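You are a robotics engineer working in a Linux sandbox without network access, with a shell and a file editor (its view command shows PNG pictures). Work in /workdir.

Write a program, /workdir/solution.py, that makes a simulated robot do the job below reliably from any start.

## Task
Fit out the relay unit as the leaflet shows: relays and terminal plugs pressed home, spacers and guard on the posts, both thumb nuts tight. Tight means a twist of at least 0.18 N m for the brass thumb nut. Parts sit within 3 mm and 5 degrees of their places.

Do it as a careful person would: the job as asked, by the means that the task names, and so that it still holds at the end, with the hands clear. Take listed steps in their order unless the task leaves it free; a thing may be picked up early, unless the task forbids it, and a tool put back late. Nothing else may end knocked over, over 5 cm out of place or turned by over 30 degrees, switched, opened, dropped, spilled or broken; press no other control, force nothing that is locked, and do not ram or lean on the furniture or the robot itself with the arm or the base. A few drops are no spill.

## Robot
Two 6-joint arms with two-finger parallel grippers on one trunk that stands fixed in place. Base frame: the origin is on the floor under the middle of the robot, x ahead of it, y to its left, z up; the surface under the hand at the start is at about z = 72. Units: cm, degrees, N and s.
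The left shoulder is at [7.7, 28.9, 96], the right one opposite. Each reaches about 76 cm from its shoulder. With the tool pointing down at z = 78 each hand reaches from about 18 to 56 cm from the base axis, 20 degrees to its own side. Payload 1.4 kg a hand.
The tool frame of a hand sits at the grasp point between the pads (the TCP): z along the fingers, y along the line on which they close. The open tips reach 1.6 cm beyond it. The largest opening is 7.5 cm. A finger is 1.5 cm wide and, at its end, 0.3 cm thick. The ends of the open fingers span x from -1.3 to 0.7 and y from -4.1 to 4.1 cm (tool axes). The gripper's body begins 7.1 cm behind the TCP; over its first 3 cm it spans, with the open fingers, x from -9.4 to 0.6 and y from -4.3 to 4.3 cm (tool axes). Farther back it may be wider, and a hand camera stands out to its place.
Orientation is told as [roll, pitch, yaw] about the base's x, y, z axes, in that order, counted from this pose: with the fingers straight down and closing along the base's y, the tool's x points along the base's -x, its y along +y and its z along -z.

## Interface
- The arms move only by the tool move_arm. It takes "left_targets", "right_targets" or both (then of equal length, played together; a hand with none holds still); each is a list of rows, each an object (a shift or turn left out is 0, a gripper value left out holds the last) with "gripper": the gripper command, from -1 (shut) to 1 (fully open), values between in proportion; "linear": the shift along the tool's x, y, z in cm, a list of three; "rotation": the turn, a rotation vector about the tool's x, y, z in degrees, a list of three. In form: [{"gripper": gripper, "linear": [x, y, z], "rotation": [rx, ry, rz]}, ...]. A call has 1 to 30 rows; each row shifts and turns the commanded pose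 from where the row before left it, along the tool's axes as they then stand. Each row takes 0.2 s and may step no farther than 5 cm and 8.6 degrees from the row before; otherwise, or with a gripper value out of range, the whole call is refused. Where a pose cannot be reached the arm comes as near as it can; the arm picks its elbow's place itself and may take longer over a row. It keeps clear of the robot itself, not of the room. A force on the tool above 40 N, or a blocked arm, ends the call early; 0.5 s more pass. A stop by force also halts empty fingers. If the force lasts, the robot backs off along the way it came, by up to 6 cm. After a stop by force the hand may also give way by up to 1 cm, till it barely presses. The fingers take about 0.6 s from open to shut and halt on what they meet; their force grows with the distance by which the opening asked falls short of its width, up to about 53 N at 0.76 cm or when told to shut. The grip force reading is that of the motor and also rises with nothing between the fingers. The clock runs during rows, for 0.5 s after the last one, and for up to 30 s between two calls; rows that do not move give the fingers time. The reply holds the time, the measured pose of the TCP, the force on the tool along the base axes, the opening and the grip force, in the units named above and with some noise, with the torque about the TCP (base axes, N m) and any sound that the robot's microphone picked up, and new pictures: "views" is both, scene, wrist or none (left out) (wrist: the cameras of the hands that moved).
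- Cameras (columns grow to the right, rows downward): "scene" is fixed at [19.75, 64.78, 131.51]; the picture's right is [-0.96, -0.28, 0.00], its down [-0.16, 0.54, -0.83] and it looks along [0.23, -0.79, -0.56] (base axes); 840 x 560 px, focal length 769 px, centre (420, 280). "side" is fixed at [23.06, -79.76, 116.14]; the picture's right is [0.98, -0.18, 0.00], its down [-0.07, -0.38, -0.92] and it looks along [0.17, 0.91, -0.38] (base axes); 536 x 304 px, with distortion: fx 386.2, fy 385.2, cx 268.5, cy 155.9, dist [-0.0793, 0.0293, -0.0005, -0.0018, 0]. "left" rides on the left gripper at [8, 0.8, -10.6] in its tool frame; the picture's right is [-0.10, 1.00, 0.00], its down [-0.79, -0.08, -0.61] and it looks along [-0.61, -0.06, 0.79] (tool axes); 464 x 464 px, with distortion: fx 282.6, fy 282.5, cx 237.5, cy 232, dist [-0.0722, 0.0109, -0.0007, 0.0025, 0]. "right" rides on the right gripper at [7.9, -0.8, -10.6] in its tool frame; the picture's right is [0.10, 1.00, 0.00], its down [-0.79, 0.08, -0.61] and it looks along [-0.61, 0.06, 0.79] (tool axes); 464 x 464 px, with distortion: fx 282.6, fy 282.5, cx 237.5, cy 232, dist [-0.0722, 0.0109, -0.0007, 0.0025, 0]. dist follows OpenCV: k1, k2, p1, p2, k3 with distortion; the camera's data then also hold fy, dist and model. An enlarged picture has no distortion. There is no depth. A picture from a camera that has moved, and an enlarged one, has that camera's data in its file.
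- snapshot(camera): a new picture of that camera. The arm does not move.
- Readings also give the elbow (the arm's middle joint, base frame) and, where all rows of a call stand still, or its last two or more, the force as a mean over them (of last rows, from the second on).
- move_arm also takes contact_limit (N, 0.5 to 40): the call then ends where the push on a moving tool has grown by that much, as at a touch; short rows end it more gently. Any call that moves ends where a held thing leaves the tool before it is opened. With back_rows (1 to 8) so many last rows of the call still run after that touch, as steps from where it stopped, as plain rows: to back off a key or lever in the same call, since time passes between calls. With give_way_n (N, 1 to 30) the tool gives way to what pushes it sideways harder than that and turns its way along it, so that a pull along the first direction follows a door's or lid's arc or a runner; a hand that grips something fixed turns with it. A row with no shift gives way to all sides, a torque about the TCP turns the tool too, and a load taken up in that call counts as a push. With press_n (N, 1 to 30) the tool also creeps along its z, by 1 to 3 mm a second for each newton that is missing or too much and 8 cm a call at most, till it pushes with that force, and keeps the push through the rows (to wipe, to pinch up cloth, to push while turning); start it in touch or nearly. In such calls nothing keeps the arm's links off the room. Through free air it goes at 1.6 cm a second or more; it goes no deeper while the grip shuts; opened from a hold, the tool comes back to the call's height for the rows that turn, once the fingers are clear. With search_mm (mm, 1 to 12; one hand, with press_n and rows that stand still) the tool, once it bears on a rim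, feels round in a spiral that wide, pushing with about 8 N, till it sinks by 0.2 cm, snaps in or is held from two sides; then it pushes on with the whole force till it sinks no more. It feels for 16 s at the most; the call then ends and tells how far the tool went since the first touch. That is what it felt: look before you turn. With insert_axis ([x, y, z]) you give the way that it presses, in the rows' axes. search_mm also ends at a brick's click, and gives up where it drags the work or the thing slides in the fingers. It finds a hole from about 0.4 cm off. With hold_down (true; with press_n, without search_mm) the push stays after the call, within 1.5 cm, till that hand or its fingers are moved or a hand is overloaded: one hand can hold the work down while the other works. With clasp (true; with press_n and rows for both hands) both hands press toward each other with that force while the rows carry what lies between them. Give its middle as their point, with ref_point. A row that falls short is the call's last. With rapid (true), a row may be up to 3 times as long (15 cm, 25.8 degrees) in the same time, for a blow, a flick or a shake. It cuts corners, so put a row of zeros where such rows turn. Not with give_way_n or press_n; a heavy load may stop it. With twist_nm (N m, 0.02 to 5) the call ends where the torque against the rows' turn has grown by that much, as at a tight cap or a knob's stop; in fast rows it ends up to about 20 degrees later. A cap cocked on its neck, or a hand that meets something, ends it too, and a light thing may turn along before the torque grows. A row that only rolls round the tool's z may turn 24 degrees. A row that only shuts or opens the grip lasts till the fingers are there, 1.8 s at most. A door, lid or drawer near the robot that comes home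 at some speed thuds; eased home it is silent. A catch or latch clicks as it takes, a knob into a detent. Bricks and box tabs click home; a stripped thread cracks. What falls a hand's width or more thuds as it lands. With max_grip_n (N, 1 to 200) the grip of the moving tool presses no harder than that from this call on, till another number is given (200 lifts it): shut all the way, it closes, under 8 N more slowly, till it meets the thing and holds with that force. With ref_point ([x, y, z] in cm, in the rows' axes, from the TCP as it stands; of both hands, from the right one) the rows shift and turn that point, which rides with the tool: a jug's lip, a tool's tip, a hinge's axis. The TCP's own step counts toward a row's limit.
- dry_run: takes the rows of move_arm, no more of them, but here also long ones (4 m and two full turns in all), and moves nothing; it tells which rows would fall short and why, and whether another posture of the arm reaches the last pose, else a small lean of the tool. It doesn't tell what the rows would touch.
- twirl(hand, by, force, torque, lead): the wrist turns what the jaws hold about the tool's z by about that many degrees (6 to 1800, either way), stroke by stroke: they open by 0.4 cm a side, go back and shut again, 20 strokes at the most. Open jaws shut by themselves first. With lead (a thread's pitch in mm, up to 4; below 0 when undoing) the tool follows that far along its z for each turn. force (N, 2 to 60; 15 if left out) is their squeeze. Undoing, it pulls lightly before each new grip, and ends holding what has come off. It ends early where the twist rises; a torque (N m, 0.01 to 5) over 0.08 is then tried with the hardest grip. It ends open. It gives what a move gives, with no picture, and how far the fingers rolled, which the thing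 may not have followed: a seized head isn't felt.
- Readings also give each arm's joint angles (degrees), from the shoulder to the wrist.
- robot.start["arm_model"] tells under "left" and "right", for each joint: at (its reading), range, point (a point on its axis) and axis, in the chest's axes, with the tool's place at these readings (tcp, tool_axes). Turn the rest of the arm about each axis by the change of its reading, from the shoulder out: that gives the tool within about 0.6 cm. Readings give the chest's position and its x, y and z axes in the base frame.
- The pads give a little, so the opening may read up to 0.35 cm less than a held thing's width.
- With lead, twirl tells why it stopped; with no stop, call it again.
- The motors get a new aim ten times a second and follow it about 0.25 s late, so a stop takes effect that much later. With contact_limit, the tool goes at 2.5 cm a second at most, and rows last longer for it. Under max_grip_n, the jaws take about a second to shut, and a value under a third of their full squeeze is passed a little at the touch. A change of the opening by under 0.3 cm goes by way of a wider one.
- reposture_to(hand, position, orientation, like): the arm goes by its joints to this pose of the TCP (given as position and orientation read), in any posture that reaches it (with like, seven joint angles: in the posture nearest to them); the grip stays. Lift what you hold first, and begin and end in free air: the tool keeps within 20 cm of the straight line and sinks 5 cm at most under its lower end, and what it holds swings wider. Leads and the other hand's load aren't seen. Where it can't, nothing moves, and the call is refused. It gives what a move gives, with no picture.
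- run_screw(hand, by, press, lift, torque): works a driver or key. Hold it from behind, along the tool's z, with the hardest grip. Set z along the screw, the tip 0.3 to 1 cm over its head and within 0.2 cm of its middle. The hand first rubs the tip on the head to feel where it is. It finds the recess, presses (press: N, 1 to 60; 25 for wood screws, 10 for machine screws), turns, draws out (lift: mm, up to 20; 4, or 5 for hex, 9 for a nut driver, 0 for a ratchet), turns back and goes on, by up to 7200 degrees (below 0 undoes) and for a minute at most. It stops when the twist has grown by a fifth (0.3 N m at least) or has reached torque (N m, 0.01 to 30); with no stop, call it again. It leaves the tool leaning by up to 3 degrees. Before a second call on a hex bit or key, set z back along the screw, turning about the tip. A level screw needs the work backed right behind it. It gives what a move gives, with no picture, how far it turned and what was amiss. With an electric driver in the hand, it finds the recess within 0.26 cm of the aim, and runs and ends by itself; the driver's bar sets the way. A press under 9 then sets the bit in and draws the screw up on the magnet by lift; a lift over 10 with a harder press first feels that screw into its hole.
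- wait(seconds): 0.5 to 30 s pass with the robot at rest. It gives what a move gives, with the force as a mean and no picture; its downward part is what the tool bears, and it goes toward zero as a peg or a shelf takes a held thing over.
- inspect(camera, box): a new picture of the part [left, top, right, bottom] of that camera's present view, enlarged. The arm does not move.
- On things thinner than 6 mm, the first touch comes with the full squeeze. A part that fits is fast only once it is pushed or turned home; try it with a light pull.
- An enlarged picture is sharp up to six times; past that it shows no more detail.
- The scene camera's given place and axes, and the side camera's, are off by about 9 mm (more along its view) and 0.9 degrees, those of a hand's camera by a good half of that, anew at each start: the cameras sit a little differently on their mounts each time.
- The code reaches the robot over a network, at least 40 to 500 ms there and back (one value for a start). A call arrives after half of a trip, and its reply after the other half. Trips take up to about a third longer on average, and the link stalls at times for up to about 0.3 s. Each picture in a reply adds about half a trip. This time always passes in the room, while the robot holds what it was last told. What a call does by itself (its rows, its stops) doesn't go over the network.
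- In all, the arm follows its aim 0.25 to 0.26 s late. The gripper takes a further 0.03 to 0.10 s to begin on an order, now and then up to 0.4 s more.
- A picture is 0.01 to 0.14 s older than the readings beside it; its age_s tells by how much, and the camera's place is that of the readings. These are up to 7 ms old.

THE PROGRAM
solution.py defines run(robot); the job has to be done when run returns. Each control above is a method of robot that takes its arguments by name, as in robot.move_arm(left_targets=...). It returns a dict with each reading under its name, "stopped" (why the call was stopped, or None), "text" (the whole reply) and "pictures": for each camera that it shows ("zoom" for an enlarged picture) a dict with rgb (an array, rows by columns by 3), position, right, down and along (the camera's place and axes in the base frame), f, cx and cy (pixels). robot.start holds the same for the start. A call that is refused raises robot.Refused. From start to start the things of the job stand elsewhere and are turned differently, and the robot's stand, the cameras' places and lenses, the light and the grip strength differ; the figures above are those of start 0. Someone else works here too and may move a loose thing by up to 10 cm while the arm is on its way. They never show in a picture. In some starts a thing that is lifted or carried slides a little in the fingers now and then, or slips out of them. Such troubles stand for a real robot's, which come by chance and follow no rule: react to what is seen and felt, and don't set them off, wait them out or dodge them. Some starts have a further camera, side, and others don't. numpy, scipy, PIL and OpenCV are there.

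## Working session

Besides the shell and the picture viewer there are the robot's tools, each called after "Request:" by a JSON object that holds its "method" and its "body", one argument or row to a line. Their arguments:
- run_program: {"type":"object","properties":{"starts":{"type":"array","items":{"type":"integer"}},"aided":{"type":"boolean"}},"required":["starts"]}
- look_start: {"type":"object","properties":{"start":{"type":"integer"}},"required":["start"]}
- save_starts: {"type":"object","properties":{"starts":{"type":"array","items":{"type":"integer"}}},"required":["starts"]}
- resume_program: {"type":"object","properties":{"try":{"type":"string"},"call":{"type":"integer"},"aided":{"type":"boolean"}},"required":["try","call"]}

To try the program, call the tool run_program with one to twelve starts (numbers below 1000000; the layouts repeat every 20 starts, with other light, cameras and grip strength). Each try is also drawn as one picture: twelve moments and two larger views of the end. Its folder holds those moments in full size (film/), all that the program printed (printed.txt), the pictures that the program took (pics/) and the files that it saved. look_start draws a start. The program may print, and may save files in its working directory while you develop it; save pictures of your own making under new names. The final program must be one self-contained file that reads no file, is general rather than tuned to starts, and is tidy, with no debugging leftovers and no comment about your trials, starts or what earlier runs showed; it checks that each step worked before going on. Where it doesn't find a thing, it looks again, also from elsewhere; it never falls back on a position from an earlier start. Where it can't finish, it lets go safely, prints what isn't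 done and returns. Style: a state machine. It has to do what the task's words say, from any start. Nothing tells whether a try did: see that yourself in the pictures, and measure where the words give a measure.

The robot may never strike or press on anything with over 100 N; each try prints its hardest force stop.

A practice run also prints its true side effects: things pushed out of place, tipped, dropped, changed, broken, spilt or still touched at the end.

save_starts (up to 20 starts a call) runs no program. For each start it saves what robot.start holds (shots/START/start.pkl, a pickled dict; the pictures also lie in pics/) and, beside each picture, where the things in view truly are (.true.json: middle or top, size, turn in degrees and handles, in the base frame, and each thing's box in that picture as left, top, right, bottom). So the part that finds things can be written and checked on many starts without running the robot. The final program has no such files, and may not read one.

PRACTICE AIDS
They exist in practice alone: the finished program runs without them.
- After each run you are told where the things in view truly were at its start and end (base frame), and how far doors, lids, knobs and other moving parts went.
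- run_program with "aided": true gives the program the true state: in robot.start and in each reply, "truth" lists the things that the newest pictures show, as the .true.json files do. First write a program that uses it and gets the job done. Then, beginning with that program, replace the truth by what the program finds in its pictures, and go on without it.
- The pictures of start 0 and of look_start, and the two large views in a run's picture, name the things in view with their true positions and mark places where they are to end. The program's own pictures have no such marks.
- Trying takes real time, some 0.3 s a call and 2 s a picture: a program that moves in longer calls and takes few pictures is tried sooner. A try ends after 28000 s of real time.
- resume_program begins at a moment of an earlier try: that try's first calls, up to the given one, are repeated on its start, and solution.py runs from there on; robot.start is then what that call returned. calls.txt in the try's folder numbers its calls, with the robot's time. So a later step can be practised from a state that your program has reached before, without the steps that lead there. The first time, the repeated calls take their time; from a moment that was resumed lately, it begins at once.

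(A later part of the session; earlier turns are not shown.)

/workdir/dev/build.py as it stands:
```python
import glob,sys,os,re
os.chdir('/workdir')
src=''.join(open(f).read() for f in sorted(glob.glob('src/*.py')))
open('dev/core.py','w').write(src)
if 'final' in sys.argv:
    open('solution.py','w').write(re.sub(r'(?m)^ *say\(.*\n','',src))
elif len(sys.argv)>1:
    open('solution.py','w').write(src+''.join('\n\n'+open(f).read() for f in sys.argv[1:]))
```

```bash
cd /workdir/dev; cat > t47.py <<'EOF'
import sys,glob,re,numpy as np
net=[]
for run in sorted(sum((glob.glob('../runs/'+g) for g in sys.argv[1].split(',')),[])):
    free=[];s=run[8:]
    for l in open(run+'/out.txt'):
        if l.startswith('## SCREW'): free=[]
        if l.startswith('  stroke True'): free.append(float(re.search(r'M \[(\S+) (\S+) (\S+)\]',l).group(3)))
        if l.startswith('  tighten'):
            r=np.array(re.search(r'\[([^\]]*)\]',l).group(1).split(),float)
            if r[-3:].mean()>=0.36 or r[-8:].sum()/8>=0.3:
                s+=' | free n=%d med %.2f max %.2f, last3 %.2f peak %.2f'%(len(free),np.median(free),np.max(free),r[-3:].mean(),r.max());net.append(r[-3:].mean()-np.median(free))
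    print(s)
print(len(net),np.min(net),np.median(net),np.max(net))
EOF
python3 t47.py '038*,039*'; grep -m3 -n "stroke" ../runs/039_start360/out.txt | cut -c1-200; grep -h "heard" ../runs/039*/out.txt | grep -v snap | sort | uniq -c | head
```

```text
038_start328 | free n=18 med 0.08 max 0.12, last3 0.38 peak 0.57 | free n=23 med 0.10 max 0.17, last3 0.37 peak 0.42
038_start342 | free n=18 med 0.08 max 0.12, last3 0.39 peak 0.53 | free n=18 med 0.08 max 0.13, last3 0.45 peak 0.59
038_start346 | free n=18 med 0.08 max 0.11, last3 0.46 peak 0.60 | free n=22 med 0.11 max 0.16, last3 0.40 peak 0.59
038_start347 | free n=18 med 0.07 max 0.12, last3 0.36 peak 0.41 | free n=18 med 0.08 max 0.12, last3 0.39 peak 0.51
038_start348 | free n=18 med 0.08 max 0.11, last3 0.43 peak 0.52 | free n=23 med 0.10 max 0.14, last3 0.49 peak 0.67
038_start349 | free n=18 med 0.08 max 0.14, last3 0.39 peak 0.46 | free n=18 med 0.07 max 0.12, last3 0.38 peak 0.43
038_start351 | free n=18 med 0.07 max 0.11, last3 0.36 peak 0.43 | free n=18 med 0.06 max 0.10, last3 0.45 peak 0.58
038_start352 | free n=18 med 0.09 max 0.14, last3 0.37 peak 0.43 | free n=18 med 0.09 max 0.13, last3 0.36 peak 0.37
038_start354 | free n=18 med 0.07 max 0.12, last3 0.36 peak 0.45 | free n=18 med 0.08 max 0.14, last3 0.39 peak 0.50
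038_start355 | free n=18 med 0.07 max 0.13, last3 0.38 peak 0.48 | free n=18 med 0.07 max 0.12, last3 0.36 peak 0.40
038_start358 | free n=18 med 0.08 max 0.12, last3 0.37 peak 0.45 | free n=18 med 0.07 max 0.10, last3 0.38 peak 0.45
038_start359 | free n=18 med 0.08 max 0.12, last3 0.37 peak 0.42 | free n=18 med 0.07 max 0.11, last3 0.39 peak 0.42
039_start360 | free n=18 med 0.09 max 0.12, last3 0.36 peak 0.50 | free n=18 med 0.08 max 0.16, last3 0.38 peak 0.52
039_start361 | free n=18 med 0.08 max 0.15, last3 0.38 peak 0.50 | free n=18 med 0.08 max 0.13, last3 0.37 peak 0.51
039_start362 | free n=18 med 0.08 max 0.13, last3 0.38 peak 0.41 | free n=18 med 0.07 max 0.10, last3 0.36 peak 0.43
039_start363 | free n=18 med 0.10 max 0.13, last3 0.38 peak 0.44 | free n=18 med 0.07 max 0.12, last3 0.46 peak 0.62
039_start364 | free n=18 med 0.09 max 0.12, last3 0.36 peak 0.38 | free n=18 med 0.08 max 0.12, last3 0.36 peak 0.55
039_start365 | free n=18 med 0.09 max 0.14, last3 0.41 peak 0.50 | free n=18 med 0.10 max 0.13, last3 0.38 peak 0.46
039_start366 | free n=18 med 0.07 max 0.12, last3 0.40 peak 0.53 | free n=22 med 0.09 max 0.16, last3 0.37 peak 0.47
039_start367 | free n=18 med 0.06 max 0.11, last3 0.40 peak 0.48 | free n=18 med 0.08 max 0.15, last3 0.33 peak 0.43
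039_start368 | free n=18 med 0.10 max 0.16, last3 0.36 peak 0.54 | free n=23 med 0.10 max 0.16, last3 0.41 peak 0.61
039_start369 | free n=18 med 0.08 max 0.11, last3 0.39 peak 0.47 | free n=18 med 0.08 max 0.12, last3 0.40 peak 0.47
039_start370 | free n=18 med 0.08 max 0.12, last3 0.39 peak 0.47 | free n=18 med 0.08 max 0.12, last3 0.37 peak 0.46
039_start377 | free n=18 med 0.09 max 0.14, last3 0.41 peak 0.46 | free n=18 med 0.09 max 0.15, last3 0.40 peak 0.49
48 0.255 0.3033333333333333 0.39333333333333337
566:  stroke True angle -30 (array([0.23, -0.18, 0.67]), np.float64(-29.544265038118816)) F [4.00 2.80 1.50] M [-0.04 0.12 0.10] w 2.48 
574:  stroke True angle -30 (array([0.21, -0.23, 0.49]), np.float64(-29.800691686614098)) F [-11.40 -6.40 0.50] M [0.17 -0.10 0.08] w 2.45 
579:  stroke True angle -30 (array([0.16, -0.19, 0.69]), np.float64(-29.4539275251752)) F [6.00 2.80 2.80] M [-0.12 0.08 0.11] w 2.33 
```

View /workdir/runs/039_start365/film.png

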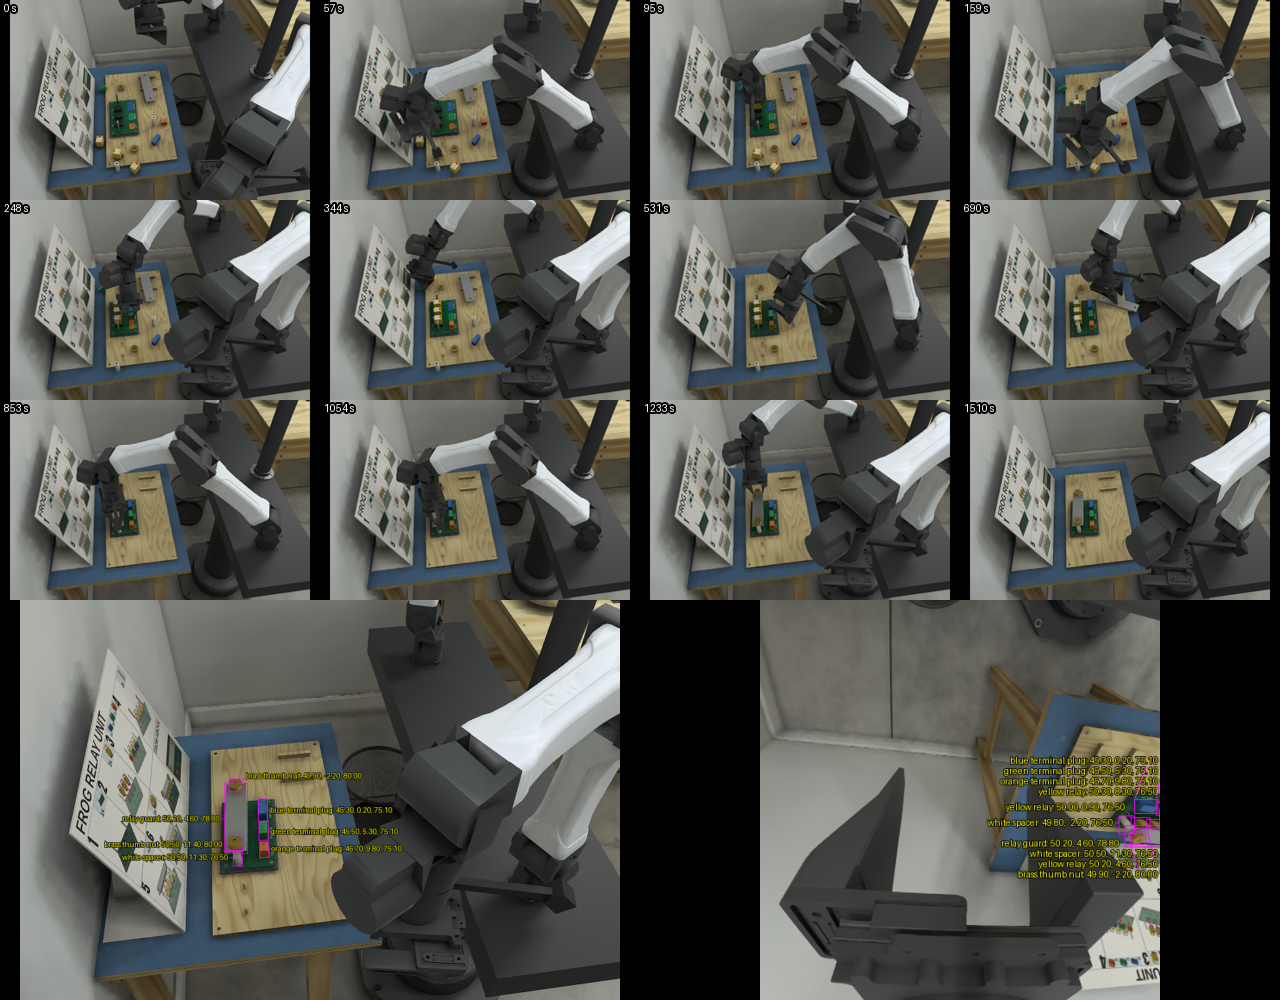

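```bash
cd /workdir; python3 dev/build.py final; python3 dev/lint.py; bash dev/smoke.sh; cp solution.py /tmp/final_040.py; cp -r src /tmp/src_040; wc -l solution.py; grep -n "say(\|mark(self\|open(\|pickle\|truth\|print(\|time\.\|import " solution.py; grep -n "#" solution.py | cut -c1-160; awk 'length>135' solution.py | wc -l; sed -n 1,60p solution.py
```

```text
unused defs ['prepare', 'choose', 'pick', 'make_room', 'route', 'recover']
unused attrs set()
unused globals {'_'}
lines 2322 long []
words []
colours []
undefined set()
unknown attrs set()
reached first move
2322 solution.py
1:import enum
3:import cv2
4:import numpy as np
5:from scipy.spatial import ConvexHull
6:from scipy.spatial.transform import Rotation
186:    def mark(self, polygon, normal, colour, weight=2.0):
1222:        """Only one arm is over the table at a time."""
2318:        print('Not done: ' + ', '.join(missing) if missing else 'The relay unit is fitted out.')
10:# ------------------------------------------------------------------ geometry
11:# Lengths are in cm and angles in degrees. A pose is a 4 x 4 matrix; most helpers take stacks of them.
97:# -------------------------------------------------------------------- shapes
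229:# ----------------------------------------------------------- the job's things
230:# The work frame has its origin in the middle of the circuit board's top, x away from the robot and z up.
231:# A part's frame has its origin in the middle of the face it is seated on, and the work frame's axes once fitted.
364:# -------------------------------------------------------------------- vision
378:# Each colour is a test, from -1 to 1, on log(red / green), log(blue / green) and the log brightness,
379:# all relative to the gripper's grey.
659:# ---------------------------------------------------------------- kinematics
821:# ---------------------------------------------------------------------- arms
965:# ---------------------------------------------------------------- free space
1056:# ------------------------------------------------------------ kinds of parts
1156:# ----------------------------------------------------------------- the bench
1202:    # -- moving about
1275:    # -- finding the unit
1351:# ------------------------------------------------------------- finding parts
1555:# ------------------------------------------------------------------ planning
1662:# ------------------------------------------------------------ handling parts
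1777:    # -- taking and leaving
1861:    # -- fitting
2099:# ------------------------------------------------------------------- the job
2162:    # -- states
0
import enum

import cv2
import numpy as np
from scipy.spatial import ConvexHull
from scipy.spatial.transform import Rotation

cv2.setNumThreads(1)

# ------------------------------------------------------------------ geometry
# Lengths are in cm and angles in degrees. A pose is a 4 x 4 matrix; most helpers take stacks of them.

EX, EY, EZ = np.eye(3)
RAD = np.pi / 180
POINTING_DOWN = np.diag([-1.0, 1.0, -1.0])


def norm(v):
    return np.linalg.norm(v, axis=-1)


def unit(v):
    v = np.asarray(v, float)
    return v / np.maximum(norm(v), 1e-12)[..., None]


def rotation(vector):
    vector = np.asarray(vector, float)
    return Rotation.from_rotvec(vector.reshape(-1, 3) * RAD).as_matrix().reshape(vector.shape[:-1] + (3, 3))


def rotation_vector(T):
    R = T[..., :3, :3]
    return Rotation.from_matrix(R.reshape(-1, 3, 3)).as_rotvec().reshape(R.shape[:-1]) / RAD


def pose(R=np.eye(3), p=(0.0, 0.0, 0.0)):
    R, p = np.asarray(R, float), np.asarray(p, float)
    T = np.zeros(np.broadcast_shapes(R.shape[:-2], p.shape[:-1]) + (4, 4))
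    T[..., :3, :3], T[..., :3, 3], T[..., 3, 3] = R, p, 1
    return T


def shift(x=0.0, y=0.0, z=0.0):
    return pose(p=(x, y, z))


def turn(axis, angle):
    return pose(rotation(np.multiply.outer(angle, axis)))


def inverse(T):
    R = np.swapaxes(T[..., :3, :3], -1, -2)
    return pose(R, -(R @ T[..., :3, 3:])[..., 0])


def apply(T, points):
    moved = np.asarray(points) @ np.swapaxes(T[..., :3, :3], -1, -2)
    return moved + (T[..., None, :3, 3] if T.ndim > 2 else T[:3, 3])
```

```bash
cd /workdir; cat src/g2_finder.py | grep -v "^ *say("; cat src/g0_kinds.py
```

```text
# ------------------------------------------------------------- finding parts

class Finder:
    """Finds the loose parts in pictures from above, and tells from close by how one of them lies."""

    CELL = 0.3
    ORDER = ('metal', 'yellow', 'orange', 'green', 'blue', 'brass', 'pale')
    TURNS = [Rotation.create_group(name).as_matrix() for name in 'OOII']

    def __init__(self, bench):
        self.bench = bench
        self.mistakes = []

    def peaks(self, kind, views, space):
        """Places on the ground over which the pictures agree on the kind's colour."""
        x0, x1, y0, y1 = TABLE
        x1 = min(x1, self.bench.leaflet[0, 3] + 9)
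        grid = np.stack(np.meshgrid(np.arange(x0, x1, self.CELL), np.arange(y0, y1, self.CELL), 0.0), -1)[:, :, 0]
        grid[..., 2] = space.ground(grid)
        points = grid + EZ * (1.5 if kind.name in ('relay', 'guard') else 0.8)
        total = count = 0.0
        for view in views:
            u, seen = view.shows(apply(inverse(view.T), points), 1)
            u = (u * 0.5).astype(int)
            total, count = total + seen * np.maximum(view.mask(kind.colour)[u[..., 1], u[..., 0]], 0), count + seen
        blur = 2.0 if kind.name == 'guard' else 0.35
        evidence = cv2.GaussianBlur((total / (count + 0.5)).astype(np.float32), (0, 0), blur / self.CELL)
        top = (evidence == cv2.dilate(evidence, np.ones((9, 9)))) & (evidence > 0.15)
        return grid[top][np.argsort(-evidence[top])]

    def guess(self, kind, views, ground, count, tilt):
        """The pose near a place on the ground whose colours match best."""
        shape = kind.shape
        starts = np.concatenate([pose(p=ground + (x, y, 0)) @ kind.lying(30) for x in (-0.9, 0, 0.9) for y in (-0.9, 0, 0.9)])
        if kind.name == 'guard':
            starts = np.concatenate([shift(z=BOARD_Z + z - ground[2]) @ starts for z in (0, 1.2)])
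        merits = colour_match(shape, views, starts, 150)[0].reshape(-1, len(kind.lying(30)))
        starts = starts.reshape(*merits.shape, 4, 4)[merits.argmax(0), np.arange(merits.shape[1])]
        starts = starts[np.argsort(-merits.max(0))[:count]]
        loose = max(0.5, shape.radius / 4)
        twists = [spread(T, apply(T, shape.centre), np.eye(3), (loose, loose, 0.25), (tilt, tilt, 15)) for T in starts]
        poses, merits = anneal(shape, views, starts, twists, 7, 50, 200)
        return poses[merits.argmax()]

    def spot(self, kind, views, ground):
        """The likeliest part near a place."""
        centre = ground + EZ
        views = [view for view in views if view.shows(apply(inverse(view.T), centre))[1]] or views
        views = sorted(views, key=lambda view: angle_between(view.T[:3, 3] - centre, EZ))[:7]
        return Part(kind, self.guess(kind, views, ground, 6, 6))

    def merit(self, part, views):
        """How well the pictures bear a part out; little where they hardly show its place."""
        shape = part.kind.shape
        nudges = np.array([(x, y, 0) for x in (-0.3, 0, 0.3) for y in (-0.3, 0, 0.3)])
        matches = np.array([colour_match(shape, [view], pose(p=nudges @ view.T[:3, :3].T) @ part.T, 400) for view in views])
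        explained, covered = matches[:, 0].max(1).sum(), matches[:, 1].mean(1).sum()
        mistaken = sum(other.kind is part.kind and norm(other.centre - part.centre) < 1.5 for other in self.mistakes)
        return explained / (covered + shape.spot_area.sum() / 4 / 35 ** 2) - 0.25 * mistaken

    def list_parts(self, views):
        """Replaces what is known of the loose parts by what these pictures show, with any strong look-alikes."""
        bench = self.bench
        known = [part for part in bench.parts if part.seat is None]
        bench.parts = [part for part in bench.parts if part.seat is not None]
        space = bench.space()
        for view in views:
            bench.obstruct(view).keep_to_table()
            view.discount_background(bench.leaflet)
        for kind in sorted(bench.kinds, key=lambda kind: self.ORDER.index(kind.colour)):
            missing = len(kind.seats) - sum(part.kind is kind for part in bench.parts)
            if not missing:
                continue
            found = [self.spot(kind, views, place) for place in self.peaks(kind, views, space)[:3 * missing + 2]]
            for count in range(min(missing + 2, len(found))):
                merits = [self.merit(part, views) for part in found]
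                if max(merits) < (0.03 if count < missing else 0.38):
                    break
                part = found.pop(np.argmax(merits))
                part = next((old for old in known if old.kind is kind and not old.rough and old not in bench.parts
                             and norm(old.centre - part.centre) < 1), part)
                bench.parts.append(part)
                for view in views:
                    view.blank(part.outline(0.5))

    def leads(self, kind, views):
        """Places on the unit where a part that has dropped may lie."""
        bench, covers = self.bench, [view.cover.copy() for view in views]
        fitted = [part for part in bench.parts if part.seat is not None]
        space = bench.space()
        for view in views:
            view.obstruct(bench.panel, bench.leaflet)
            view.discount_background(bench.leaflet)
            view.obstruct(bench.unit, bench.place)
            for part in fitted:
                view.obstruct(part.kind.shape, part.T)
        places = self.peaks(kind, views, space)
        places = places[(abs(apply(inverse(bench.place), places)[:, :2]) < (8, 11)).all(1)]
        found = [self.spot(kind, views, place) for place in places[:10]]
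        found = [part for part in found if all(norm(part.centre - other.centre) > 1.2 for other in fitted)]
        ranked = sorted(((self.merit(part, views), part) for part in found), key=lambda pair: -pair[0])
        for view, cover in zip(views, covers):
            view.cover = cover
        return [part for merit, part in ranked[:3] if merit > 0.05]

    def survey(self, round_number=0):
        """Looks over the whole table with both arms, from other angles in each round."""
        bench, views = self.bench, []
        turned = (0, 35, -35)[round_number % 3]
        for arm in sorted(bench.arms, key=lambda arm: arm is not bench.active):
            bench.use(arm)
            space = bench.space()
            for x, y, yaw, lean in ((-13, 4, -30, -5), (-12, 19, 10, -5), (1, 15, 0, 0), (10, 22, -40, 5), (4, 4, -20, 0)):
                point = np.array([x, y * arm.sign - 3, -1.0])
                tool, _ = bench.viewpoint(arm, point, 30, (yaw + turned) * arm.sign, lean, space)
                if tool is not None:
                    bench.travel(arm, tool, arm.OPEN, space=space)
                    views.append(arm.look())
        return views

    def fuse(self, shape, views, T):
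        """Fits a pose in each picture alone, since the cameras are not placed exactly, and averages the fits."""
        centre = apply(T, shape.centre)
        twists = spread(T, centre, np.eye(3), [0.2] * 3, [4] * 3)
        slack = spread(T, centre, np.eye(3), [0.08] * 3, [0.4] * 3)
        fits = [refit(shape, [view], T, twists, 5, 50) for view in views]
        weights = [np.linalg.inv(np.linalg.inv(fit.information + 1e-4 * np.eye(6)) + slack @ slack.T) * fit.support ** 2
                   for fit in fits]
        pull = sum(W @ untwist(inverse(T) @ fit.T) for W, fit in zip(weights, fits))
        T = T @ twist(np.linalg.solve(sum(weights) + np.linalg.inv(twists @ twists.T), pull))
        seen = np.array([fit.seen for fit in fits]) + 1e-9
        support, match = np.array([(fit.support, fit.match) for fit in fits]).T @ seen / seen.sum()
        return T, support * min(seen.sum() / 120, 1), match, sum(fit.explained for fit in fits)

    def candidates(self, kind, views, first, T, turns):
        """Fits of the part that begin at a first pose, and at another one turned every way."""
        shape, starts = kind.shape, [first]
        for other in T @ kind.turned(turns):
            if all(kind.gap(other, start)[1] > 25 for start in starts[1:]):
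                starts.append(other)
        twists = [spread(T, apply(T, shape.centre), np.eye(3), [0.3] * 3, [8] * 3) for T in starts]
        poses, merits = anneal(shape, views, starts, twists, 7, 50, 300)
        order = np.argsort(-merits)[:8]
        return [self.fuse(shape, views, T) for T in poses[order[merits[order] >= merits.max() - 0.3 * abs(merits.max())]]]

    def identify(self, part, views, space):
        """How a part lies: its pose, how well that fits, and by how much it beats the poses that look alike."""
        kind, first, fits = part.kind, part.T, []
        T = self.guess(kind, views, np.r_[part.centre[:2], space.ground(part.centre)], 14, 12)
        for turns in self.TURNS:
            fits += self.candidates(kind, views, first, T, turns)
            covered = max(colour_match(kind.shape, views, fits[0][0])[1], 1e-9)
            merits = [support + explained / covered for _, support, _, explained in fits]
            T, support, match, _ = fits[np.argmax(merits)]
            if match < 0.2 or (support > 0.7 and turns is not self.TURNS[0]):
                break
            first = T
        rival = max([merit for merit, fit in zip(merits, fits) if kind.gap(T, fit[0])[1] > 40], default=0.0)
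        return T, support, match, max(merits) - rival

    def settle(self, kind, T, space):
        """Levels a pose that is all but lying on level ground."""
        centre = apply(T, kind.shape.centre)
        if kind.round and angle_between(T[:3, 2], EZ * T[2, 2]) > 6:
            T = T @ turn(EZ, np.arctan2(-T[2, 1], -T[2, 0]) / RAD)
        for rest in kind.rests:
            up = T[:3, :3] @ rest[2, :3]
            level = pose(p=centre) @ pose(swing(up, EZ)) @ pose(p=-centre) @ T
            ground = space.ground(centre)
            ground = min((TABLE_Z, BOARD_Z), key=lambda z: abs(z - ground))
            height = apply(level, kind.hull)[:, 2].min() - ground
            if angle_between(up, EZ) < 5 and abs(height) < 0.45:
                on_end = kind.round and abs(rest[2, 2]) > 0.9
                return pose(p=(*centre[:2], ground)) @ rest if on_end else shift(z=-height) @ level
        return T

    def examine(self, part):
        """Looks at a part from several sides till its pose is clear. Tells whether it is there."""
        bench, kind = self.bench, part.kind
        space, ground = bench.space(), bench.space(part)
        side = bench.arms[0].calibration.in_base(part.centre)[1]
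        arm = bench.active if bench.active and side * bench.active.sign > -6 else bench.arms[int(side > 0)]
        bench.use(arm)
        bearing = arm.bearing(part.centre) + (0, 25, -25)[part.troubles % 3]
        views, found = [], False
        for yaw, lean in ((-40, 15), (40, 15), (100, 25), (-100, 25), (0, -15)):
            tool, _ = bench.viewpoint(arm, part.centre, 18 + 1.2 * kind.shape.radius, bearing + yaw * arm.sign, lean, space)
            if tool is None:
                continue
            bench.travel(arm, tool, arm.OPEN, space=space)
            views.append(bench.obstruct(arm.look(part.centre, kind.shape.radius + 1.6), part))
            views[-1].discount_background(bench.leaflet)
            if len(views) > 1:
                T, support, match, lead = self.identify(part, views, ground)
                found = support > (0.64 if kind.colour in COLOURLESS else 0.45) + 0.3 * (match < 0.35) and match > 0.2
                if found:
                    part.T, part.rough = self.settle(kind, T, ground), False
                if (found and lead > 0.1) or (not found and (match < 0.2 or len(views) > 2)):
                    break
        if not found:
            self.mistakes.append(part)
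        return found


# ------------------------------------------------------------ kinds of parts

PINCH = np.array([-0.2, 0.0, 0.9])


class Kind:
    """A kind of part: its looks, its seats on the unit, the ways to hold it and the ways it can lie.

    A part is let down onto its seat; it first meets the unit when it is still `entry` above it,
    and without being turned it comes to rest `stop` above it. A post sinks into the mouth of its bore by `chamfer`.
    """

    def __init__(self, name, shape, colour, seats, entry, axes, heights, rests, symmetries=(np.eye(3),)):
        self.name, self.shape, self.colour, self.entry = name, shape, colour, entry
        self.seats = [shift(*seat) for seat in seats]
        self.snaps, self.round = entry < 1, len(symmetries) > 2
        self.snug = self.snaps or name == 'spacer'
        self.stop = THREAD if name == 'nut' else 0.0
        self.chamfer = 0.25 if name == 'spacer' else 0.0
        self.symmetries = self.turned(np.array(symmetries))
        self.axes = np.concatenate(np.array(axes) @ self.symmetries[:, :3, :3])
        self.hull = shape.corners[ConvexHull(shape.corners).vertices]
        self.rests = pose(np.array(rests))
        self.rests[:, :2, 3] = -(self.rests[:, :2, :3] @ shape.centre)
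        self.rests[:, 2, 3] = -apply(self.rests, self.hull)[..., 2].min(1)
        self.grasps, self.widths, self.grasp_costs = self.list_grasps(axes, heights)

    def turned(self, R):
        """Turns of the part about its centre, in its own frame."""
        return pose(R, self.shape.centre - R @ self.shape.centre)

    def lying(self, step):
        """The ways to lie on level ground at the origin, at yaws that many degrees apart."""
        return np.concatenate([turn(EZ, yaw) @ self.rests for yaw in range(0, 360, step)])

    def gap(self, A, B):
        """Distance and angle between two poses of the part, but for what symmetry makes the same."""
        centre = self.shape.centre
        if self.round:
            angle = angle_between(A[:3, 2], (B @ self.symmetries)[:, :3, 2]).min()
        else:
            angle = gap(A, B @ self.symmetries)[1].min()
        return norm(apply(A, centre) - apply(B, centre)), angle

    def list_grasps(self, axes, heights):
        """Tool poses in the part's frame that close along one of the axes, from all directions round it."""
        grasps, widths, costs = [], [], []
        for axis in axes:
            along = rotation(np.outer(np.arange(0, 360, 10), axis)) @ (EX if abs(axis[2]) > 0.5 else EZ)
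            R = np.stack([np.cross(axis, along), axis + 0 * along, along], -1)
            for rank, height in enumerate(heights[:1] if abs(axis[2]) > 0.5 else heights):
                centre = self.shape.centre if abs(axis[2]) > 0.5 else EZ * height
                for back in (0, 0.3, 0.6):
                    grasps.append(pose(R, centre - R @ (PINCH + EZ * back)))
                    widths += [np.ptp(self.hull @ axis)] * len(R)
                    costs += [0.15 * rank ** 2 + 2 * back ** 2] * len(R)
        return np.concatenate(grasps), np.array(widths), np.array(costs)


class Part:
    """One part: where it was last seen, and its seat in the unit's frame once it is fitted."""

    def __init__(self, kind, T):
        self.kind, self.T, self.seat = kind, T, None
        self.rough, self.fast, self.troubles, self.blocked = True, False, 0, []

    @property
    def centre(self):
        return apply(self.T, self.kind.shape.centre)

    @property
    def corners(self):
        return apply(self.T, self.kind.hull)

    def outline(self, margin):
        return self.corners + margin * unit(self.corners - self.centre)


def list_kinds():
    """The kinds in the order in which the leaflet fits them."""
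    over = rotation(EX * 180)
    faces = [np.eye(3), rotation(EY * 90), over, rotation(EY * -90), rotation(EX * 90), rotation(EX * -90)]
    flat, radial = [EX, -EX, EY, -EY], list(rotation(np.outer(np.arange(0, 360, 30), EZ)) @ EY)
    any_yaw = rotation(np.outer(np.arange(0, 360, 15), EZ))

    def on_posts(z):
        return [(POST_X, y, z) for y in POST_YS], POST_Z - z

    sockets = [(SOCKET_X, y, SOCKET_Z) for y in SOCKET_YS]
    kinds = [Kind('relay', relay_shape(), 'yellow', sockets, 0.7, flat, (2.5, 2.0, 1.3, 0.6), faces)]
    kinds += [Kind(colour + ' plug', plug_shape(colour), colour, [(HEADER_X, y, 0)], HEADER_Z, flat + [EZ, -EZ],
                   (1.2, 0.7), faces) for colour, (y, _) in HEADERS.items()]
    return kinds + [
        Kind('spacer', spacer_shape(), 'pale', *on_posts(0), list(any_yaw @ EY) + [EZ, -EZ], (3.9, 1.0), faces[:2],
             np.r_[any_yaw, any_yaw @ over]),
        Kind('guard', guard_shape(), 'metal', [(POST_X, 0, SPACER_HEIGHT)], POST_Z - SPACER_HEIGHT, flat[:2], (-0.1,),
             faces[:1], any_yaw[::12]),
        Kind('nut', nut_shape(), 'brass', *on_posts(SPACER_HEIGHT + GUARD_THICKNESS), radial, (0.95,), faces[:3], any_yaw)]
```

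Request:
{"method": "run_program", "body": {
  "starts": [371,372,373,374,375,376,378,379,381,383,386,388]
}}

```text
start 371: the program ran to its end; ended at 1436 s after 918 calls; force stops 0; side effects: none; picture: runs/040_start371/film.png
truly, at the start (base frame, cm): white spacer middle [58.3, 26.3, 74.4], turned 13.0 degrees; white spacer middle [39.0, -15.8, 75.3], turned 55.0 degrees; relay guard middle [32.5, -12.3, 74.6], turned -89.0 degrees; yellow relay middle [34.5, 1.1, 75.0], turned 51.0 degrees; yellow relay middle [23.8, 0.5, 74.1], turned 177.0 degrees; yellow relay middle [39.0, 18.3, 75.0], turned 45.0 degrees; orange terminal plug middle [43.0, -10.9, 73.9], turned 175.0 degrees; green terminal plug middle [26.8, -19.8, 73.9], turned 137.0 degrees; blue terminal plug middle [25.3, 16.5, 73.5], turned 125.0 degrees; brass thumb nut middle [51.3, -8.7, 73.0], turned 30.0 degrees; brass thumb nut middle [32.9, 10.9, 73.5], turned -131.0 degrees; relay unit middle [43.7, 4.7, 76.7], turned -90.0 degrees; relay unit leaflet middle [61.9, 2.2, 86.5], turned -90.0 degrees
truly, at the end (base frame, cm): white spacer middle [45.7, 11.5, 76.5], turned -171.0 degrees; white spacer middle [45.3, -2.0, 76.5], turned 156.0 degrees; relay guard middle [45.5, 4.7, 78.8], turned -92.0 degrees; yellow relay middle [45.5, 4.7, 76.5], turned -92.0 degrees; yellow relay middle [45.6, 8.4, 76.5], turned -92.0 degrees; yellow relay middle [45.3, 1.0, 76.5], turned -92.0 degrees; orange terminal plug middle [40.9, 9.9, 75.1], turned -92.0 degrees; green terminal plug middle [40.8, 5.4, 75.1], turned -91.0 degrees; blue terminal plug middle [40.6, 0.3, 75.1], turned -92.0 degrees; brass thumb nut middle [45.3, -2.1, 80.0], turned 69.0 degrees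; brass thumb nut middle [45.7, 11.5, 80.0], turned -159.0 degrees
The relay unit is fitted out.

start 372: the program ran to its end; ended at 1520 s after 924 calls; force stops 0; side effects: none; picture: runs/040_start372/film.png
truly, at the start (base frame, cm): white spacer middle [37.5, 5.6, 75.3], turned 132.0 degrees; white spacer middle [30.6, 17.8, 74.4], turned -117.0 degrees; relay guard middle [40.0, -14.9, 74.2], turned -90.0 degrees; yellow relay middle [48.8, -13.9, 75.0], turned 155.0 degrees; yellow relay middle [48.2, 15.1, 75.0], turned -66.0 degrees; yellow relay middle [54.5, 15.0, 75.0], turned 97.0 degrees; orange terminal plug middle [29.5, -12.9, 73.0], turned 19.0 degrees; green terminal plug middle [51.2, -22.0, 73.9], turned 114.0 degrees; blue terminal plug middle [54.2, -17.2, 73.9], turned -157.0 degrees; brass thumb nut middle [30.4, 5.0, 72.8], turned 60.0 degrees; brass thumb nut middle [46.3, -28.1, 72.6], turned -150.0 degrees; relay unit middle [48.7, -0.3, 76.7], turned -90.0 degrees; relay unit leaflet middle [67.5, -5.9, 86.5], turned -91.0 degrees
truly, at the end (base frame, cm): white spacer middle [50.6, 6.4, 76.5], turned 72.0 degrees; white spacer middle [50.2, -7.1, 76.5], turned -103.0 degrees; relay guard middle [50.4, -0.3, 78.8], turned -92.0 degrees; yellow relay middle [50.4, -0.4, 76.5], turned -92.0 degrees; yellow relay middle [50.5, 3.3, 76.5], turned -92.0 degrees; yellow relay middle [50.3, -4.1, 76.5], turned -92.0 degrees; orange terminal plug middle [45.8, 4.8, 75.1], turned -92.0 degrees; green terminal plug middle [45.7, 0.3, 75.1], turned -92.0 degrees; blue terminal plug middle [45.5, -4.8, 75.1], turned -92.0 degrees; brass thumb nut middle [50.2, -7.1, 80.0], turned -71.0 degrees; brass thumb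 nut middle [50.6, 6.5, 80.0], turned -107.0 degrees
The relay unit is fitted out.

start 373: the program ran to its end; ended at 1807 s after 897 calls; force stops 0; side effects: none; picture: runs/040_start373/film.png
truly, at the start (base frame, cm): white spacer middle [57.3, 19.5, 74.4], turned -104.0 degrees; white spacer middle [34.5, 0.5, 75.3], turned 146.0 degrees; relay guard middle [34.2, -14.3, 74.6], turned -87.0 degrees; yellow relay middle [36.5, 13.3, 75.0], turned -177.0 degrees; yellow relay middle [46.2, -12.7, 75.0], turned 28.0 degrees; yellow relay middle [42.0, 21.9, 74.1], turned -107.0 degrees; orange terminal plug middle [23.8, 4.7, 73.0], turned 170.0 degrees; green terminal plug middle [27.6, 15.8, 73.9], turned -60.0 degrees; blue terminal plug middle [50.3, -23.4, 73.9], turned 74.0 degrees; brass thumb nut middle [26.6, -11.8, 73.5], turned 66.0 degrees; brass thumb nut middle [45.8, -18.9, 73.5], turned -162.0 degrees; relay unit middle [43.7, -0.3, 76.7], turned -90.0 degrees; relay unit leaflet middle [61.7, -5.4, 86.5], turned -92.0 degrees
truly, at the end (base frame, cm): white spacer middle [45.6, 6.5, 76.5], turned 91.0 degrees; white spacer middle [45.5, -7.1, 76.5], turned -179.0 degrees; relay guard middle [45.5, -0.3, 78.8], turned -91.0 degrees; yellow relay middle [45.5, 3.4, 76.5], turned -91.0 degrees; yellow relay middle [45.5, -0.3, 76.6], turned -91.0 degrees; yellow relay middle [45.5, -4.0, 76.5], turned -91.0 degrees; orange terminal plug middle [40.9, 4.7, 75.1], turned -91.0 degrees; green terminal plug middle [40.8, 0.2, 75.1], turned -90.0 degrees; blue terminal plug middle [40.7, -4.9, 75.1], turned -91.0 degrees; brass thumb nut middle [45.6, 6.5, 80.0], turned 80.0 degrees; brass thumb nut middle [45.4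, -7.1, 80.0], turned 169.0 degrees
The relay unit is fitted out.

start 374: the program ran to its end; ended at 1632 s after 975 calls; force stops 0; side effects: none; picture: runs/040_start374/film.png
truly, at the start (base frame, cm): white spacer middle [52.3, 5.2, 75.3], turned 54.0 degrees; white spacer middle [43.7, 5.3, 75.3], turned 140.0 degrees; relay guard middle [41.9, -27.1, 74.6], turned -93.0 degrees; yellow relay middle [35.6, 12.0, 74.1], turned -155.0 degrees; yellow relay middle [44.0, 12.4, 74.1], turned -168.0 degrees; yellow relay middle [42.8, -2.7, 75.0], turned -121.0 degrees; orange terminal plug middle [34.8, 1.5, 73.0], turned -66.0 degrees; green terminal plug middle [53.4, -38.6, 73.0], turned -96.0 degrees; blue terminal plug middle [42.0, -15.0, 73.9], turned -117.0 degrees; brass thumb nut middle [35.2, -20.3, 72.6], turned 112.0 degrees; brass thumb nut middle [56.3, -30.8, 73.5], turned 162.0 degrees; relay unit middle [53.7, -10.3, 76.7], turned -90.0 degrees; relay unit leaflet middle [70.8, -14.5, 86.5], turned -87.0 degrees
truly, at the end (base frame, cm): white spacer middle [55.2, -17.0, 76.5], turned 115.0 degrees; white spacer middle [55.3, -3.4, 76.5], turned 78.0 degrees; relay guard middle [55.3, -10.2, 78.8], turned -90.0 degrees; yellow relay middle [55.2, -14.0, 76.5], turned -90.0 degrees; yellow relay middle [55.3, -6.6, 76.5], turned -90.0 degrees; yellow relay middle [55.3, -10.3, 76.5], turned -90.0 degrees; orange terminal plug middle [50.6, -5.2, 75.1], turned -91.0 degrees; green terminal plug middle [50.6, -9.7, 75.1], turned -91.0 degrees; blue terminal plug middle [50.5, -14.8, 75.1], turned -91.0 degrees; brass thumb nut middle [55.3, -3.5, 80.0], turned 103.0 degrees; brass thumb nut middle [55.2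, -17.1, 80.0], turned 43.0 degrees
The relay unit is fitted out.

start 375: the program ran to its end; ended at 1483 s after 968 calls; force stops 0; side effects: none; picture: runs/040_start375/film.png
truly, at the start (base frame, cm): white spacer middle [25.6, 1.0, 74.4], turned 29.0 degrees; white spacer middle [37.4, -23.1, 75.3], turned -65.0 degrees; relay guard middle [32.4, -24.3, 74.6], turned -85.0 degrees; yellow relay middle [31.5, -10.7, 75.0], turned -81.0 degrees; yellow relay middle [24.0, -15.0, 73.0], turned 174.0 degrees; yellow relay middle [33.0, -2.8, 75.0], turned -58.0 degrees; orange terminal plug middle [43.3, -23.3, 73.9], turned -84.0 degrees; green terminal plug middle [38.6, 4.5, 73.9], turned 85.0 degrees; blue terminal plug middle [31.3, 4.5, 73.9], turned 144.0 degrees; brass thumb nut middle [42.9, -36.3, 72.8], turned -91.0 degrees; brass thumb nut middle [39.4, -27.2, 73.5], turned 93.0 degrees; relay unit middle [43.7, -10.3, 76.7], turned -90.0 degrees; relay unit leaflet middle [58.7, -17.9, 86.5], turned -88.0 degrees
truly, at the end (base frame, cm): white spacer middle [45.5, -3.6, 76.5], turned 17.0 degrees; white spacer middle [45.1, -17.1, 76.5], turned -44.0 degrees; relay guard middle [45.4, -10.3, 78.8], turned -92.0 degrees; yellow relay middle [45.3, -10.3, 76.5], turned -92.0 degrees; yellow relay middle [45.2, -14.1, 76.5], turned -92.0 degrees; yellow relay middle [45.4, -6.7, 76.5], turned -92.0 degrees; orange terminal plug middle [40.7, -5.2, 75.1], turned -92.0 degrees; green terminal plug middle [40.6, -9.7, 75.1], turned -91.0 degrees; blue terminal plug middle [40.5, -14.8, 75.1], turned -91.0 degrees; brass thumb nut middle [45.5, -3.6, 80.0], turned -2.0 degrees; brass thumb nut middle [45.1, -17.1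, 80.0], turned 79.0 degrees; relay unit leaflet middle [58.7, -17.9, 86.5], turned -88.0 degrees; relay unit middle [43.5, -10.3, 76.7], turned -92.0 degrees
The relay unit is fitted out.

start 376: the program ran to its end; ended at 1699 s after 1019 calls; force stops 0; side effects: none; picture: runs/040_start376/film.png
truly, at the start (base frame, cm): white spacer middle [31.5, 2.0, 75.3], turned -141.0 degrees; white spacer middle [28.7, 5.8, 74.4], turned 13.0 degrees; relay guard middle [37.5, -22.3, 74.6], turned -89.0 degrees; yellow relay middle [53.0, 7.1, 75.0], turned -47.0 degrees; yellow relay middle [36.1, 5.6, 75.0], turned 4.0 degrees; yellow relay middle [38.6, -7.5, 75.0], turned 7.0 degrees; orange terminal plug middle [55.2, -15.9, 73.9], turned -3.0 degrees; green terminal plug middle [30.4, -3.5, 73.5], turned -147.0 degrees; blue terminal plug middle [50.5, 15.5, 73.7], turned -64.0 degrees; brass thumb nut middle [51.3, -34.4, 72.6], turned -48.0 degrees; brass thumb nut middle [30.6, -20.9, 73.0], turned -16.0 degrees; relay unit middle [48.7, -5.3, 76.7], turned -90.0 degrees; relay unit leaflet middle [65.6, -9.2, 86.5], turned -89.0 degrees
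truly, at the end (base frame, cm): white spacer middle [50.5, -12.1, 76.5], turned -93.0 degrees; white spacer middle [50.5, 1.5, 76.5], turned 21.0 degrees; relay guard middle [50.5, -5.4, 78.8], turned -90.0 degrees; yellow relay middle [50.5, -1.6, 76.5], turned -90.0 degrees; yellow relay middle [50.5, -9.0, 76.5], turned -90.0 degrees; yellow relay middle [50.5, -5.3, 76.5], turned -90.0 degrees; orange terminal plug middle [45.8, -0.3, 75.1], turned -89.0 degrees; green terminal plug middle [45.8, -4.8, 75.1], turned -90.0 degrees; blue terminal plug middle [45.8, -9.9, 75.1], turned -90.0 degrees; brass thumb nut middle [50.5, 1.5, 80.0], turned -50.0 degrees; brass thumb nut middle [50.5, -12.1, 80.0], turned 32.0 degrees
The relay unit is fitted out.

start 378: the program ran to its end; ended at 1738 s after 1030 calls; force stops 0; side effects: none; picture: runs/040_start378/film.png
truly, at the start (base frame, cm): white spacer middle [23.6, -1.5, 74.4], turned -141.0 degrees; white spacer middle [43.1, 20.5, 75.3], turned -154.0 degrees; relay guard middle [33.6, -11.7, 74.6], turned -90.0 degrees; yellow relay middle [52.7, 20.2, 73.3], turned 85.0 degrees; yellow relay middle [38.0, 22.0, 75.0], turned -16.0 degrees; yellow relay middle [24.4, 23.0, 73.4], turned -12.0 degrees; orange terminal plug middle [43.4, -7.9, 73.9], turned -88.0 degrees; green terminal plug middle [32.3, 8.5, 73.9], turned -178.0 degrees; blue terminal plug middle [43.0, -22.3, 73.0], turned 34.0 degrees; brass thumb nut middle [25.3, 6.6, 73.2], turned 83.0 degrees; brass thumb nut middle [36.4, -24.6, 72.6], turned -163.0 degrees; relay unit middle [43.7, 4.7, 76.7], turned -90.0 degrees; relay unit leaflet middle [61.8, 0.9, 86.5], turned -92.0 degrees
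truly, at the end (base frame, cm): white spacer middle [45.4, -2.2, 76.5], turned -141.0 degrees; white spacer middle [45.7, 11.5, 76.5], turned 114.0 degrees; relay guard middle [45.6, 4.6, 78.8], turned -91.0 degrees; yellow relay middle [45.5, 0.9, 76.5], turned -91.0 degrees; yellow relay middle [45.5, 4.6, 76.5], turned -91.0 degrees; yellow relay middle [45.6, 8.3, 76.5], turned -91.0 degrees; orange terminal plug middle [40.9, 9.7, 75.1], turned -91.0 degrees; green terminal plug middle [40.8, 5.2, 75.1], turned -91.0 degrees; blue terminal plug middle [40.7, 0.1, 75.1], turned -91.0 degrees; brass thumb nut middle [45.4, -2.2, 80.0], turned -146.0 degrees; brass thumb nut middle [45.6, 11.4, 80.0], turned 154.0 degrees
The relay unit is fitted out.

start 379: the program ran to its end; ended at 1551 s after 902 calls; force stops 0; side effects: none; picture: runs/040_start379/film.png
truly, at the start (base frame, cm): white spacer middle [36.2, 15.4, 75.3], turned -13.0 degrees; white spacer middle [51.4, 10.2, 74.4], turned 104.0 degrees; relay guard middle [32.3, -13.9, 74.6], turned -91.0 degrees; yellow relay middle [30.6, 22.7, 73.3], turned -6.0 degrees; yellow relay middle [33.9, 10.2, 75.0], turned 63.0 degrees; yellow relay middle [50.0, 21.5, 74.1], turned -9.0 degrees; orange terminal plug middle [43.7, 13.5, 73.9], turned -153.0 degrees; green terminal plug middle [45.8, -26.2, 73.6], turned -102.0 degrees; blue terminal plug middle [34.1, -2.2, 73.9], turned 14.0 degrees; brass thumb nut middle [39.9, -25.1, 73.5], turned 137.0 degrees; brass thumb nut middle [43.4, -18.7, 73.5], turned -5.0 degrees; relay unit middle [43.7, -0.3, 76.7], turned -90.0 degrees; relay unit leaflet middle [60.8, 0.3, 86.5], turned -90.0 degrees
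truly, at the end (base frame, cm): white spacer middle [45.5, -7.0, 76.5], turned 15.0 degrees; white spacer middle [45.6, 6.6, 76.5], turned 19.0 degrees; relay guard middle [45.6, -0.3, 78.8], turned -90.0 degrees; yellow relay middle [45.5, 3.5, 76.5], turned -90.0 degrees; yellow relay middle [45.5, -0.2, 76.5], turned -90.0 degrees; yellow relay middle [45.5, -3.9, 76.5], turned -90.0 degrees; orange terminal plug middle [40.8, 4.8, 75.1], turned -90.0 degrees; green terminal plug middle [40.8, 0.3, 75.1], turned -90.0 degrees; blue terminal plug middle [40.7, -4.8, 75.1], turned -90.0 degrees; brass thumb nut middle [45.6, 6.6, 80.0], turned 96.0 degrees; brass thumb nut middle [45.5, -7.0, 80.0], turned -35.0 degrees
The relay unit is fitted out.

start 381: the program ran to its end; ended at 1565 s after 960 calls; force stops 0; side effects: none; picture: runs/040_start381/film.png
truly, at the start (base frame, cm): white spacer middle [29.1, -7.8, 74.4], turned 57.0 degrees; white spacer middle [31.0, 20.9, 74.4], turned -119.0 degrees; relay guard middle [37.1, -7.4, 73.7], turned -88.0 degrees; yellow relay middle [32.6, 10.0, 75.0], turned -121.0 degrees; yellow relay middle [57.6, 1.9, 73.0], turned 160.0 degrees; yellow relay middle [47.8, -14.7, 75.0], turned -131.0 degrees; orange terminal plug middle [29.7, -1.3, 72.7], turned 104.0 degrees; green terminal plug middle [51.5, 13.2, 73.9], turned -141.0 degrees; blue terminal plug middle [43.0, 13.4, 73.9], turned -89.0 degrees; brass thumb nut middle [58.4, -28.1, 72.6], turned -1.0 degrees; brass thumb nut middle [46.6, -26.6, 72.6], turned -1.0 degrees; relay unit middle [48.7, -0.3, 76.7], turned -90.0 degrees; relay unit leaflet middle [66.9, -2.8, 86.5], turned -90.0 degrees
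truly, at the end (base frame, cm): white spacer middle [50.4, -7.1, 76.5], turned 60.0 degrees; white spacer middle [50.5, 6.5, 76.5], turned 108.0 degrees; relay guard middle [50.5, -0.2, 78.8], turned -90.0 degrees; yellow relay middle [50.4, -4.0, 76.5], turned -90.0 degrees; yellow relay middle [50.5, 3.4, 76.5], turned -90.0 degrees; yellow relay middle [50.4, -0.3, 76.5], turned -90.0 degrees; orange terminal plug middle [45.8, 4.7, 75.1], turned -90.0 degrees; green terminal plug middle [45.8, 0.2, 75.1], turned -90.0 degrees; blue terminal plug middle [45.7, -4.9, 75.1], turned -90.0 degrees; brass thumb nut middle [50.5, 6.5, 80.0], turned -19.0 degrees; brass thumb nut middle [50.4, -7.1, 80.0], turned -64.0 degrees
The relay unit is fitted out.

start 383: the program ran to its end; ended at 1695 s after 1044 calls; force stops 0; side effects: none; picture: runs/040_start383/film.png
truly, at the start (base frame, cm): white spacer middle [25.5, 9.0, 74.4], turned -120.0 degrees; white spacer middle [42.8, 10.6, 75.3], turned -60.0 degrees; relay guard middle [32.5, -22.3, 74.6], turned -89.0 degrees; yellow relay middle [55.1, 10.6, 73.3], turned -75.0 degrees; yellow relay middle [41.2, -21.4, 75.0], turned -98.0 degrees; yellow relay middle [48.1, -20.9, 75.0], turned 46.0 degrees; orange terminal plug middle [25.0, 3.1, 72.7], turned -108.0 degrees; green terminal plug middle [24.3, -15.1, 73.0], turned -14.0 degrees; blue terminal plug middle [27.1, -27.5, 73.9], turned 139.0 degrees; brass thumb nut middle [39.4, -32.3, 72.6], turned 170.0 degrees; brass thumb nut middle [31.9, -7.5, 73.5], turned 143.0 degrees; relay unit middle [43.7, -5.3, 76.7], turned -90.0 degrees; relay unit leaflet middle [61.4, -12.4, 86.5], turned -91.0 degrees
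truly, at the end (base frame, cm): white spacer middle [45.5, -12.0, 76.5], turned -156.0 degrees; white spacer middle [45.5, 1.5, 76.5], turned 176.0 degrees; relay guard middle [45.5, -5.3, 78.8], turned -90.0 degrees; yellow relay middle [45.4, -9.0, 76.5], turned -90.0 degrees; yellow relay middle [45.5, -5.3, 76.5], turned -90.0 degrees; yellow relay middle [45.5, -1.6, 76.5], turned -90.0 degrees; orange terminal plug middle [40.8, -0.2, 75.1], turned -90.0 degrees; green terminal plug middle [40.8, -4.7, 75.1], turned -91.0 degrees; blue terminal plug middle [40.7, -9.8, 75.1], turned -91.0 degrees; brass thumb nut middle [45.5, 1.5, 80.0], turned 114.0 degrees; brass thumb nut middle [45.4, -12.1, 80.0], turned 109.0 degrees
The relay unit is fitted out.

start 386: the program ran to its end; ended at 1961 s after 1052 calls; force stops 0; side effects: none; picture: runs/040_start386/film.png
truly, at the start (base frame, cm): white spacer middle [55.4, 10.0, 75.3], turned 168.0 degrees; white spacer middle [45.6, 5.2, 75.3], turned -131.0 degrees; relay guard middle [43.0, -19.2, 74.6], turned -96.0 degrees; yellow relay middle [63.3, 10.1, 73.3], turned 92.0 degrees; yellow relay middle [45.2, 9.8, 75.0], turned 115.0 degrees; yellow relay middle [55.6, -29.4, 75.0], turned -103.0 degrees; orange terminal plug middle [45.8, 17.6, 73.0], turned -35.0 degrees; green terminal plug middle [40.3, 6.5, 73.9], turned -17.0 degrees; blue terminal plug middle [53.6, -23.8, 73.9], turned -52.0 degrees; brass thumb nut middle [37.9, -1.8, 73.5], turned -166.0 degrees; brass thumb nut middle [36.7, -10.3, 73.5], turned 132.0 degrees; relay unit middle [53.7, -5.3, 76.7], turned -90.0 degrees; relay unit leaflet middle [72.5, -10.4, 86.5], turned -90.0 degrees
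truly, at the end (base frame, cm): white spacer middle [55.6, 1.3, 76.5], turned 156.0 degrees; white spacer middle [53.8, -12.2, 76.5], turned -155.0 degrees; relay guard middle [54.7, -5.5, 78.8], turned 82.0 degrees; yellow relay middle [54.2, -9.2, 76.5], turned -98.0 degrees; yellow relay middle [54.7, -5.5, 76.5], turned -98.0 degrees; yellow relay middle [55.2, -1.8, 76.5], turned -98.0 degrees; orange terminal plug middle [50.7, 0.1, 75.1], turned -98.0 degrees; green terminal plug middle [50.1, -4.4, 75.1], turned -98.0 degrees; blue terminal plug middle [49.4, -9.4, 75.1], turned -98.0 degrees; brass thumb nut middle [53.8, -12.2, 80.0], turned 130.0 degrees; brass thumb nut middle [55.6, 1.3, 80.0], turned 42.0 degrees
The relay unit is fitted out.

start 388: the program ran to its end; ended at 1803 s after 1046 calls; force stops 0; side effects: none; picture: runs/040_start388/film.png
truly, at the start (base frame, cm): white spacer middle [48.2, -15.1, 75.3], turned -171.0 degrees; white spacer middle [45.7, 21.0, 74.4], turned -17.0 degrees; relay guard middle [42.5, -17.3, 74.6], turned -89.0 degrees; yellow relay middle [55.1, 14.1, 75.0], turned 41.0 degrees; yellow relay middle [41.3, -4.5, 75.0], turned -40.0 degrees; yellow relay middle [45.2, 7.2, 75.0], turned 6.0 degrees; orange terminal plug middle [42.6, 1.1, 73.9], turned -84.0 degrees; green terminal plug middle [53.7, -26.2, 73.6], turned 141.0 degrees; blue terminal plug middle [34.1, -12.6, 72.7], turned 86.0 degrees; brass thumb nut middle [61.4, -16.6, 72.8], turned 44.0 degrees; brass thumb nut middle [38.2, 13.8, 73.5], turned -67.0 degrees; relay unit middle [53.7, -0.3, 76.7], turned -90.0 degrees; relay unit leaflet middle [72.6, -3.0, 86.5], turned -90.0 degrees
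truly, at the end (base frame, cm): white spacer middle [55.2, -7.2, 76.5], turned -126.0 degrees; white spacer middle [55.5, 6.3, 76.5], turned -105.0 degrees; relay guard middle [55.4, -0.4, 78.8], turned -91.0 degrees; yellow relay middle [55.4, 3.3, 76.5], turned -92.0 degrees; yellow relay middle [55.3, -0.5, 76.5], turned -92.0 degrees; yellow relay middle [55.2, -4.2, 76.5], turned -92.0 degrees; orange terminal plug middle [50.8, 4.7, 75.2], turned -91.0 degrees; green terminal plug middle [50.6, 0.2, 75.1], turned -93.0 degrees; blue terminal plug middle [50.5, -4.9, 75.1], turned -92.0 degrees; brass thumb nut middle [55.1, -7.2, 80.0], turned -12.0 degrees; brass thumb nut middle [55.5, 6.3, 80.0], turned -76.0 degrees
The relay unit is fitted out.
```

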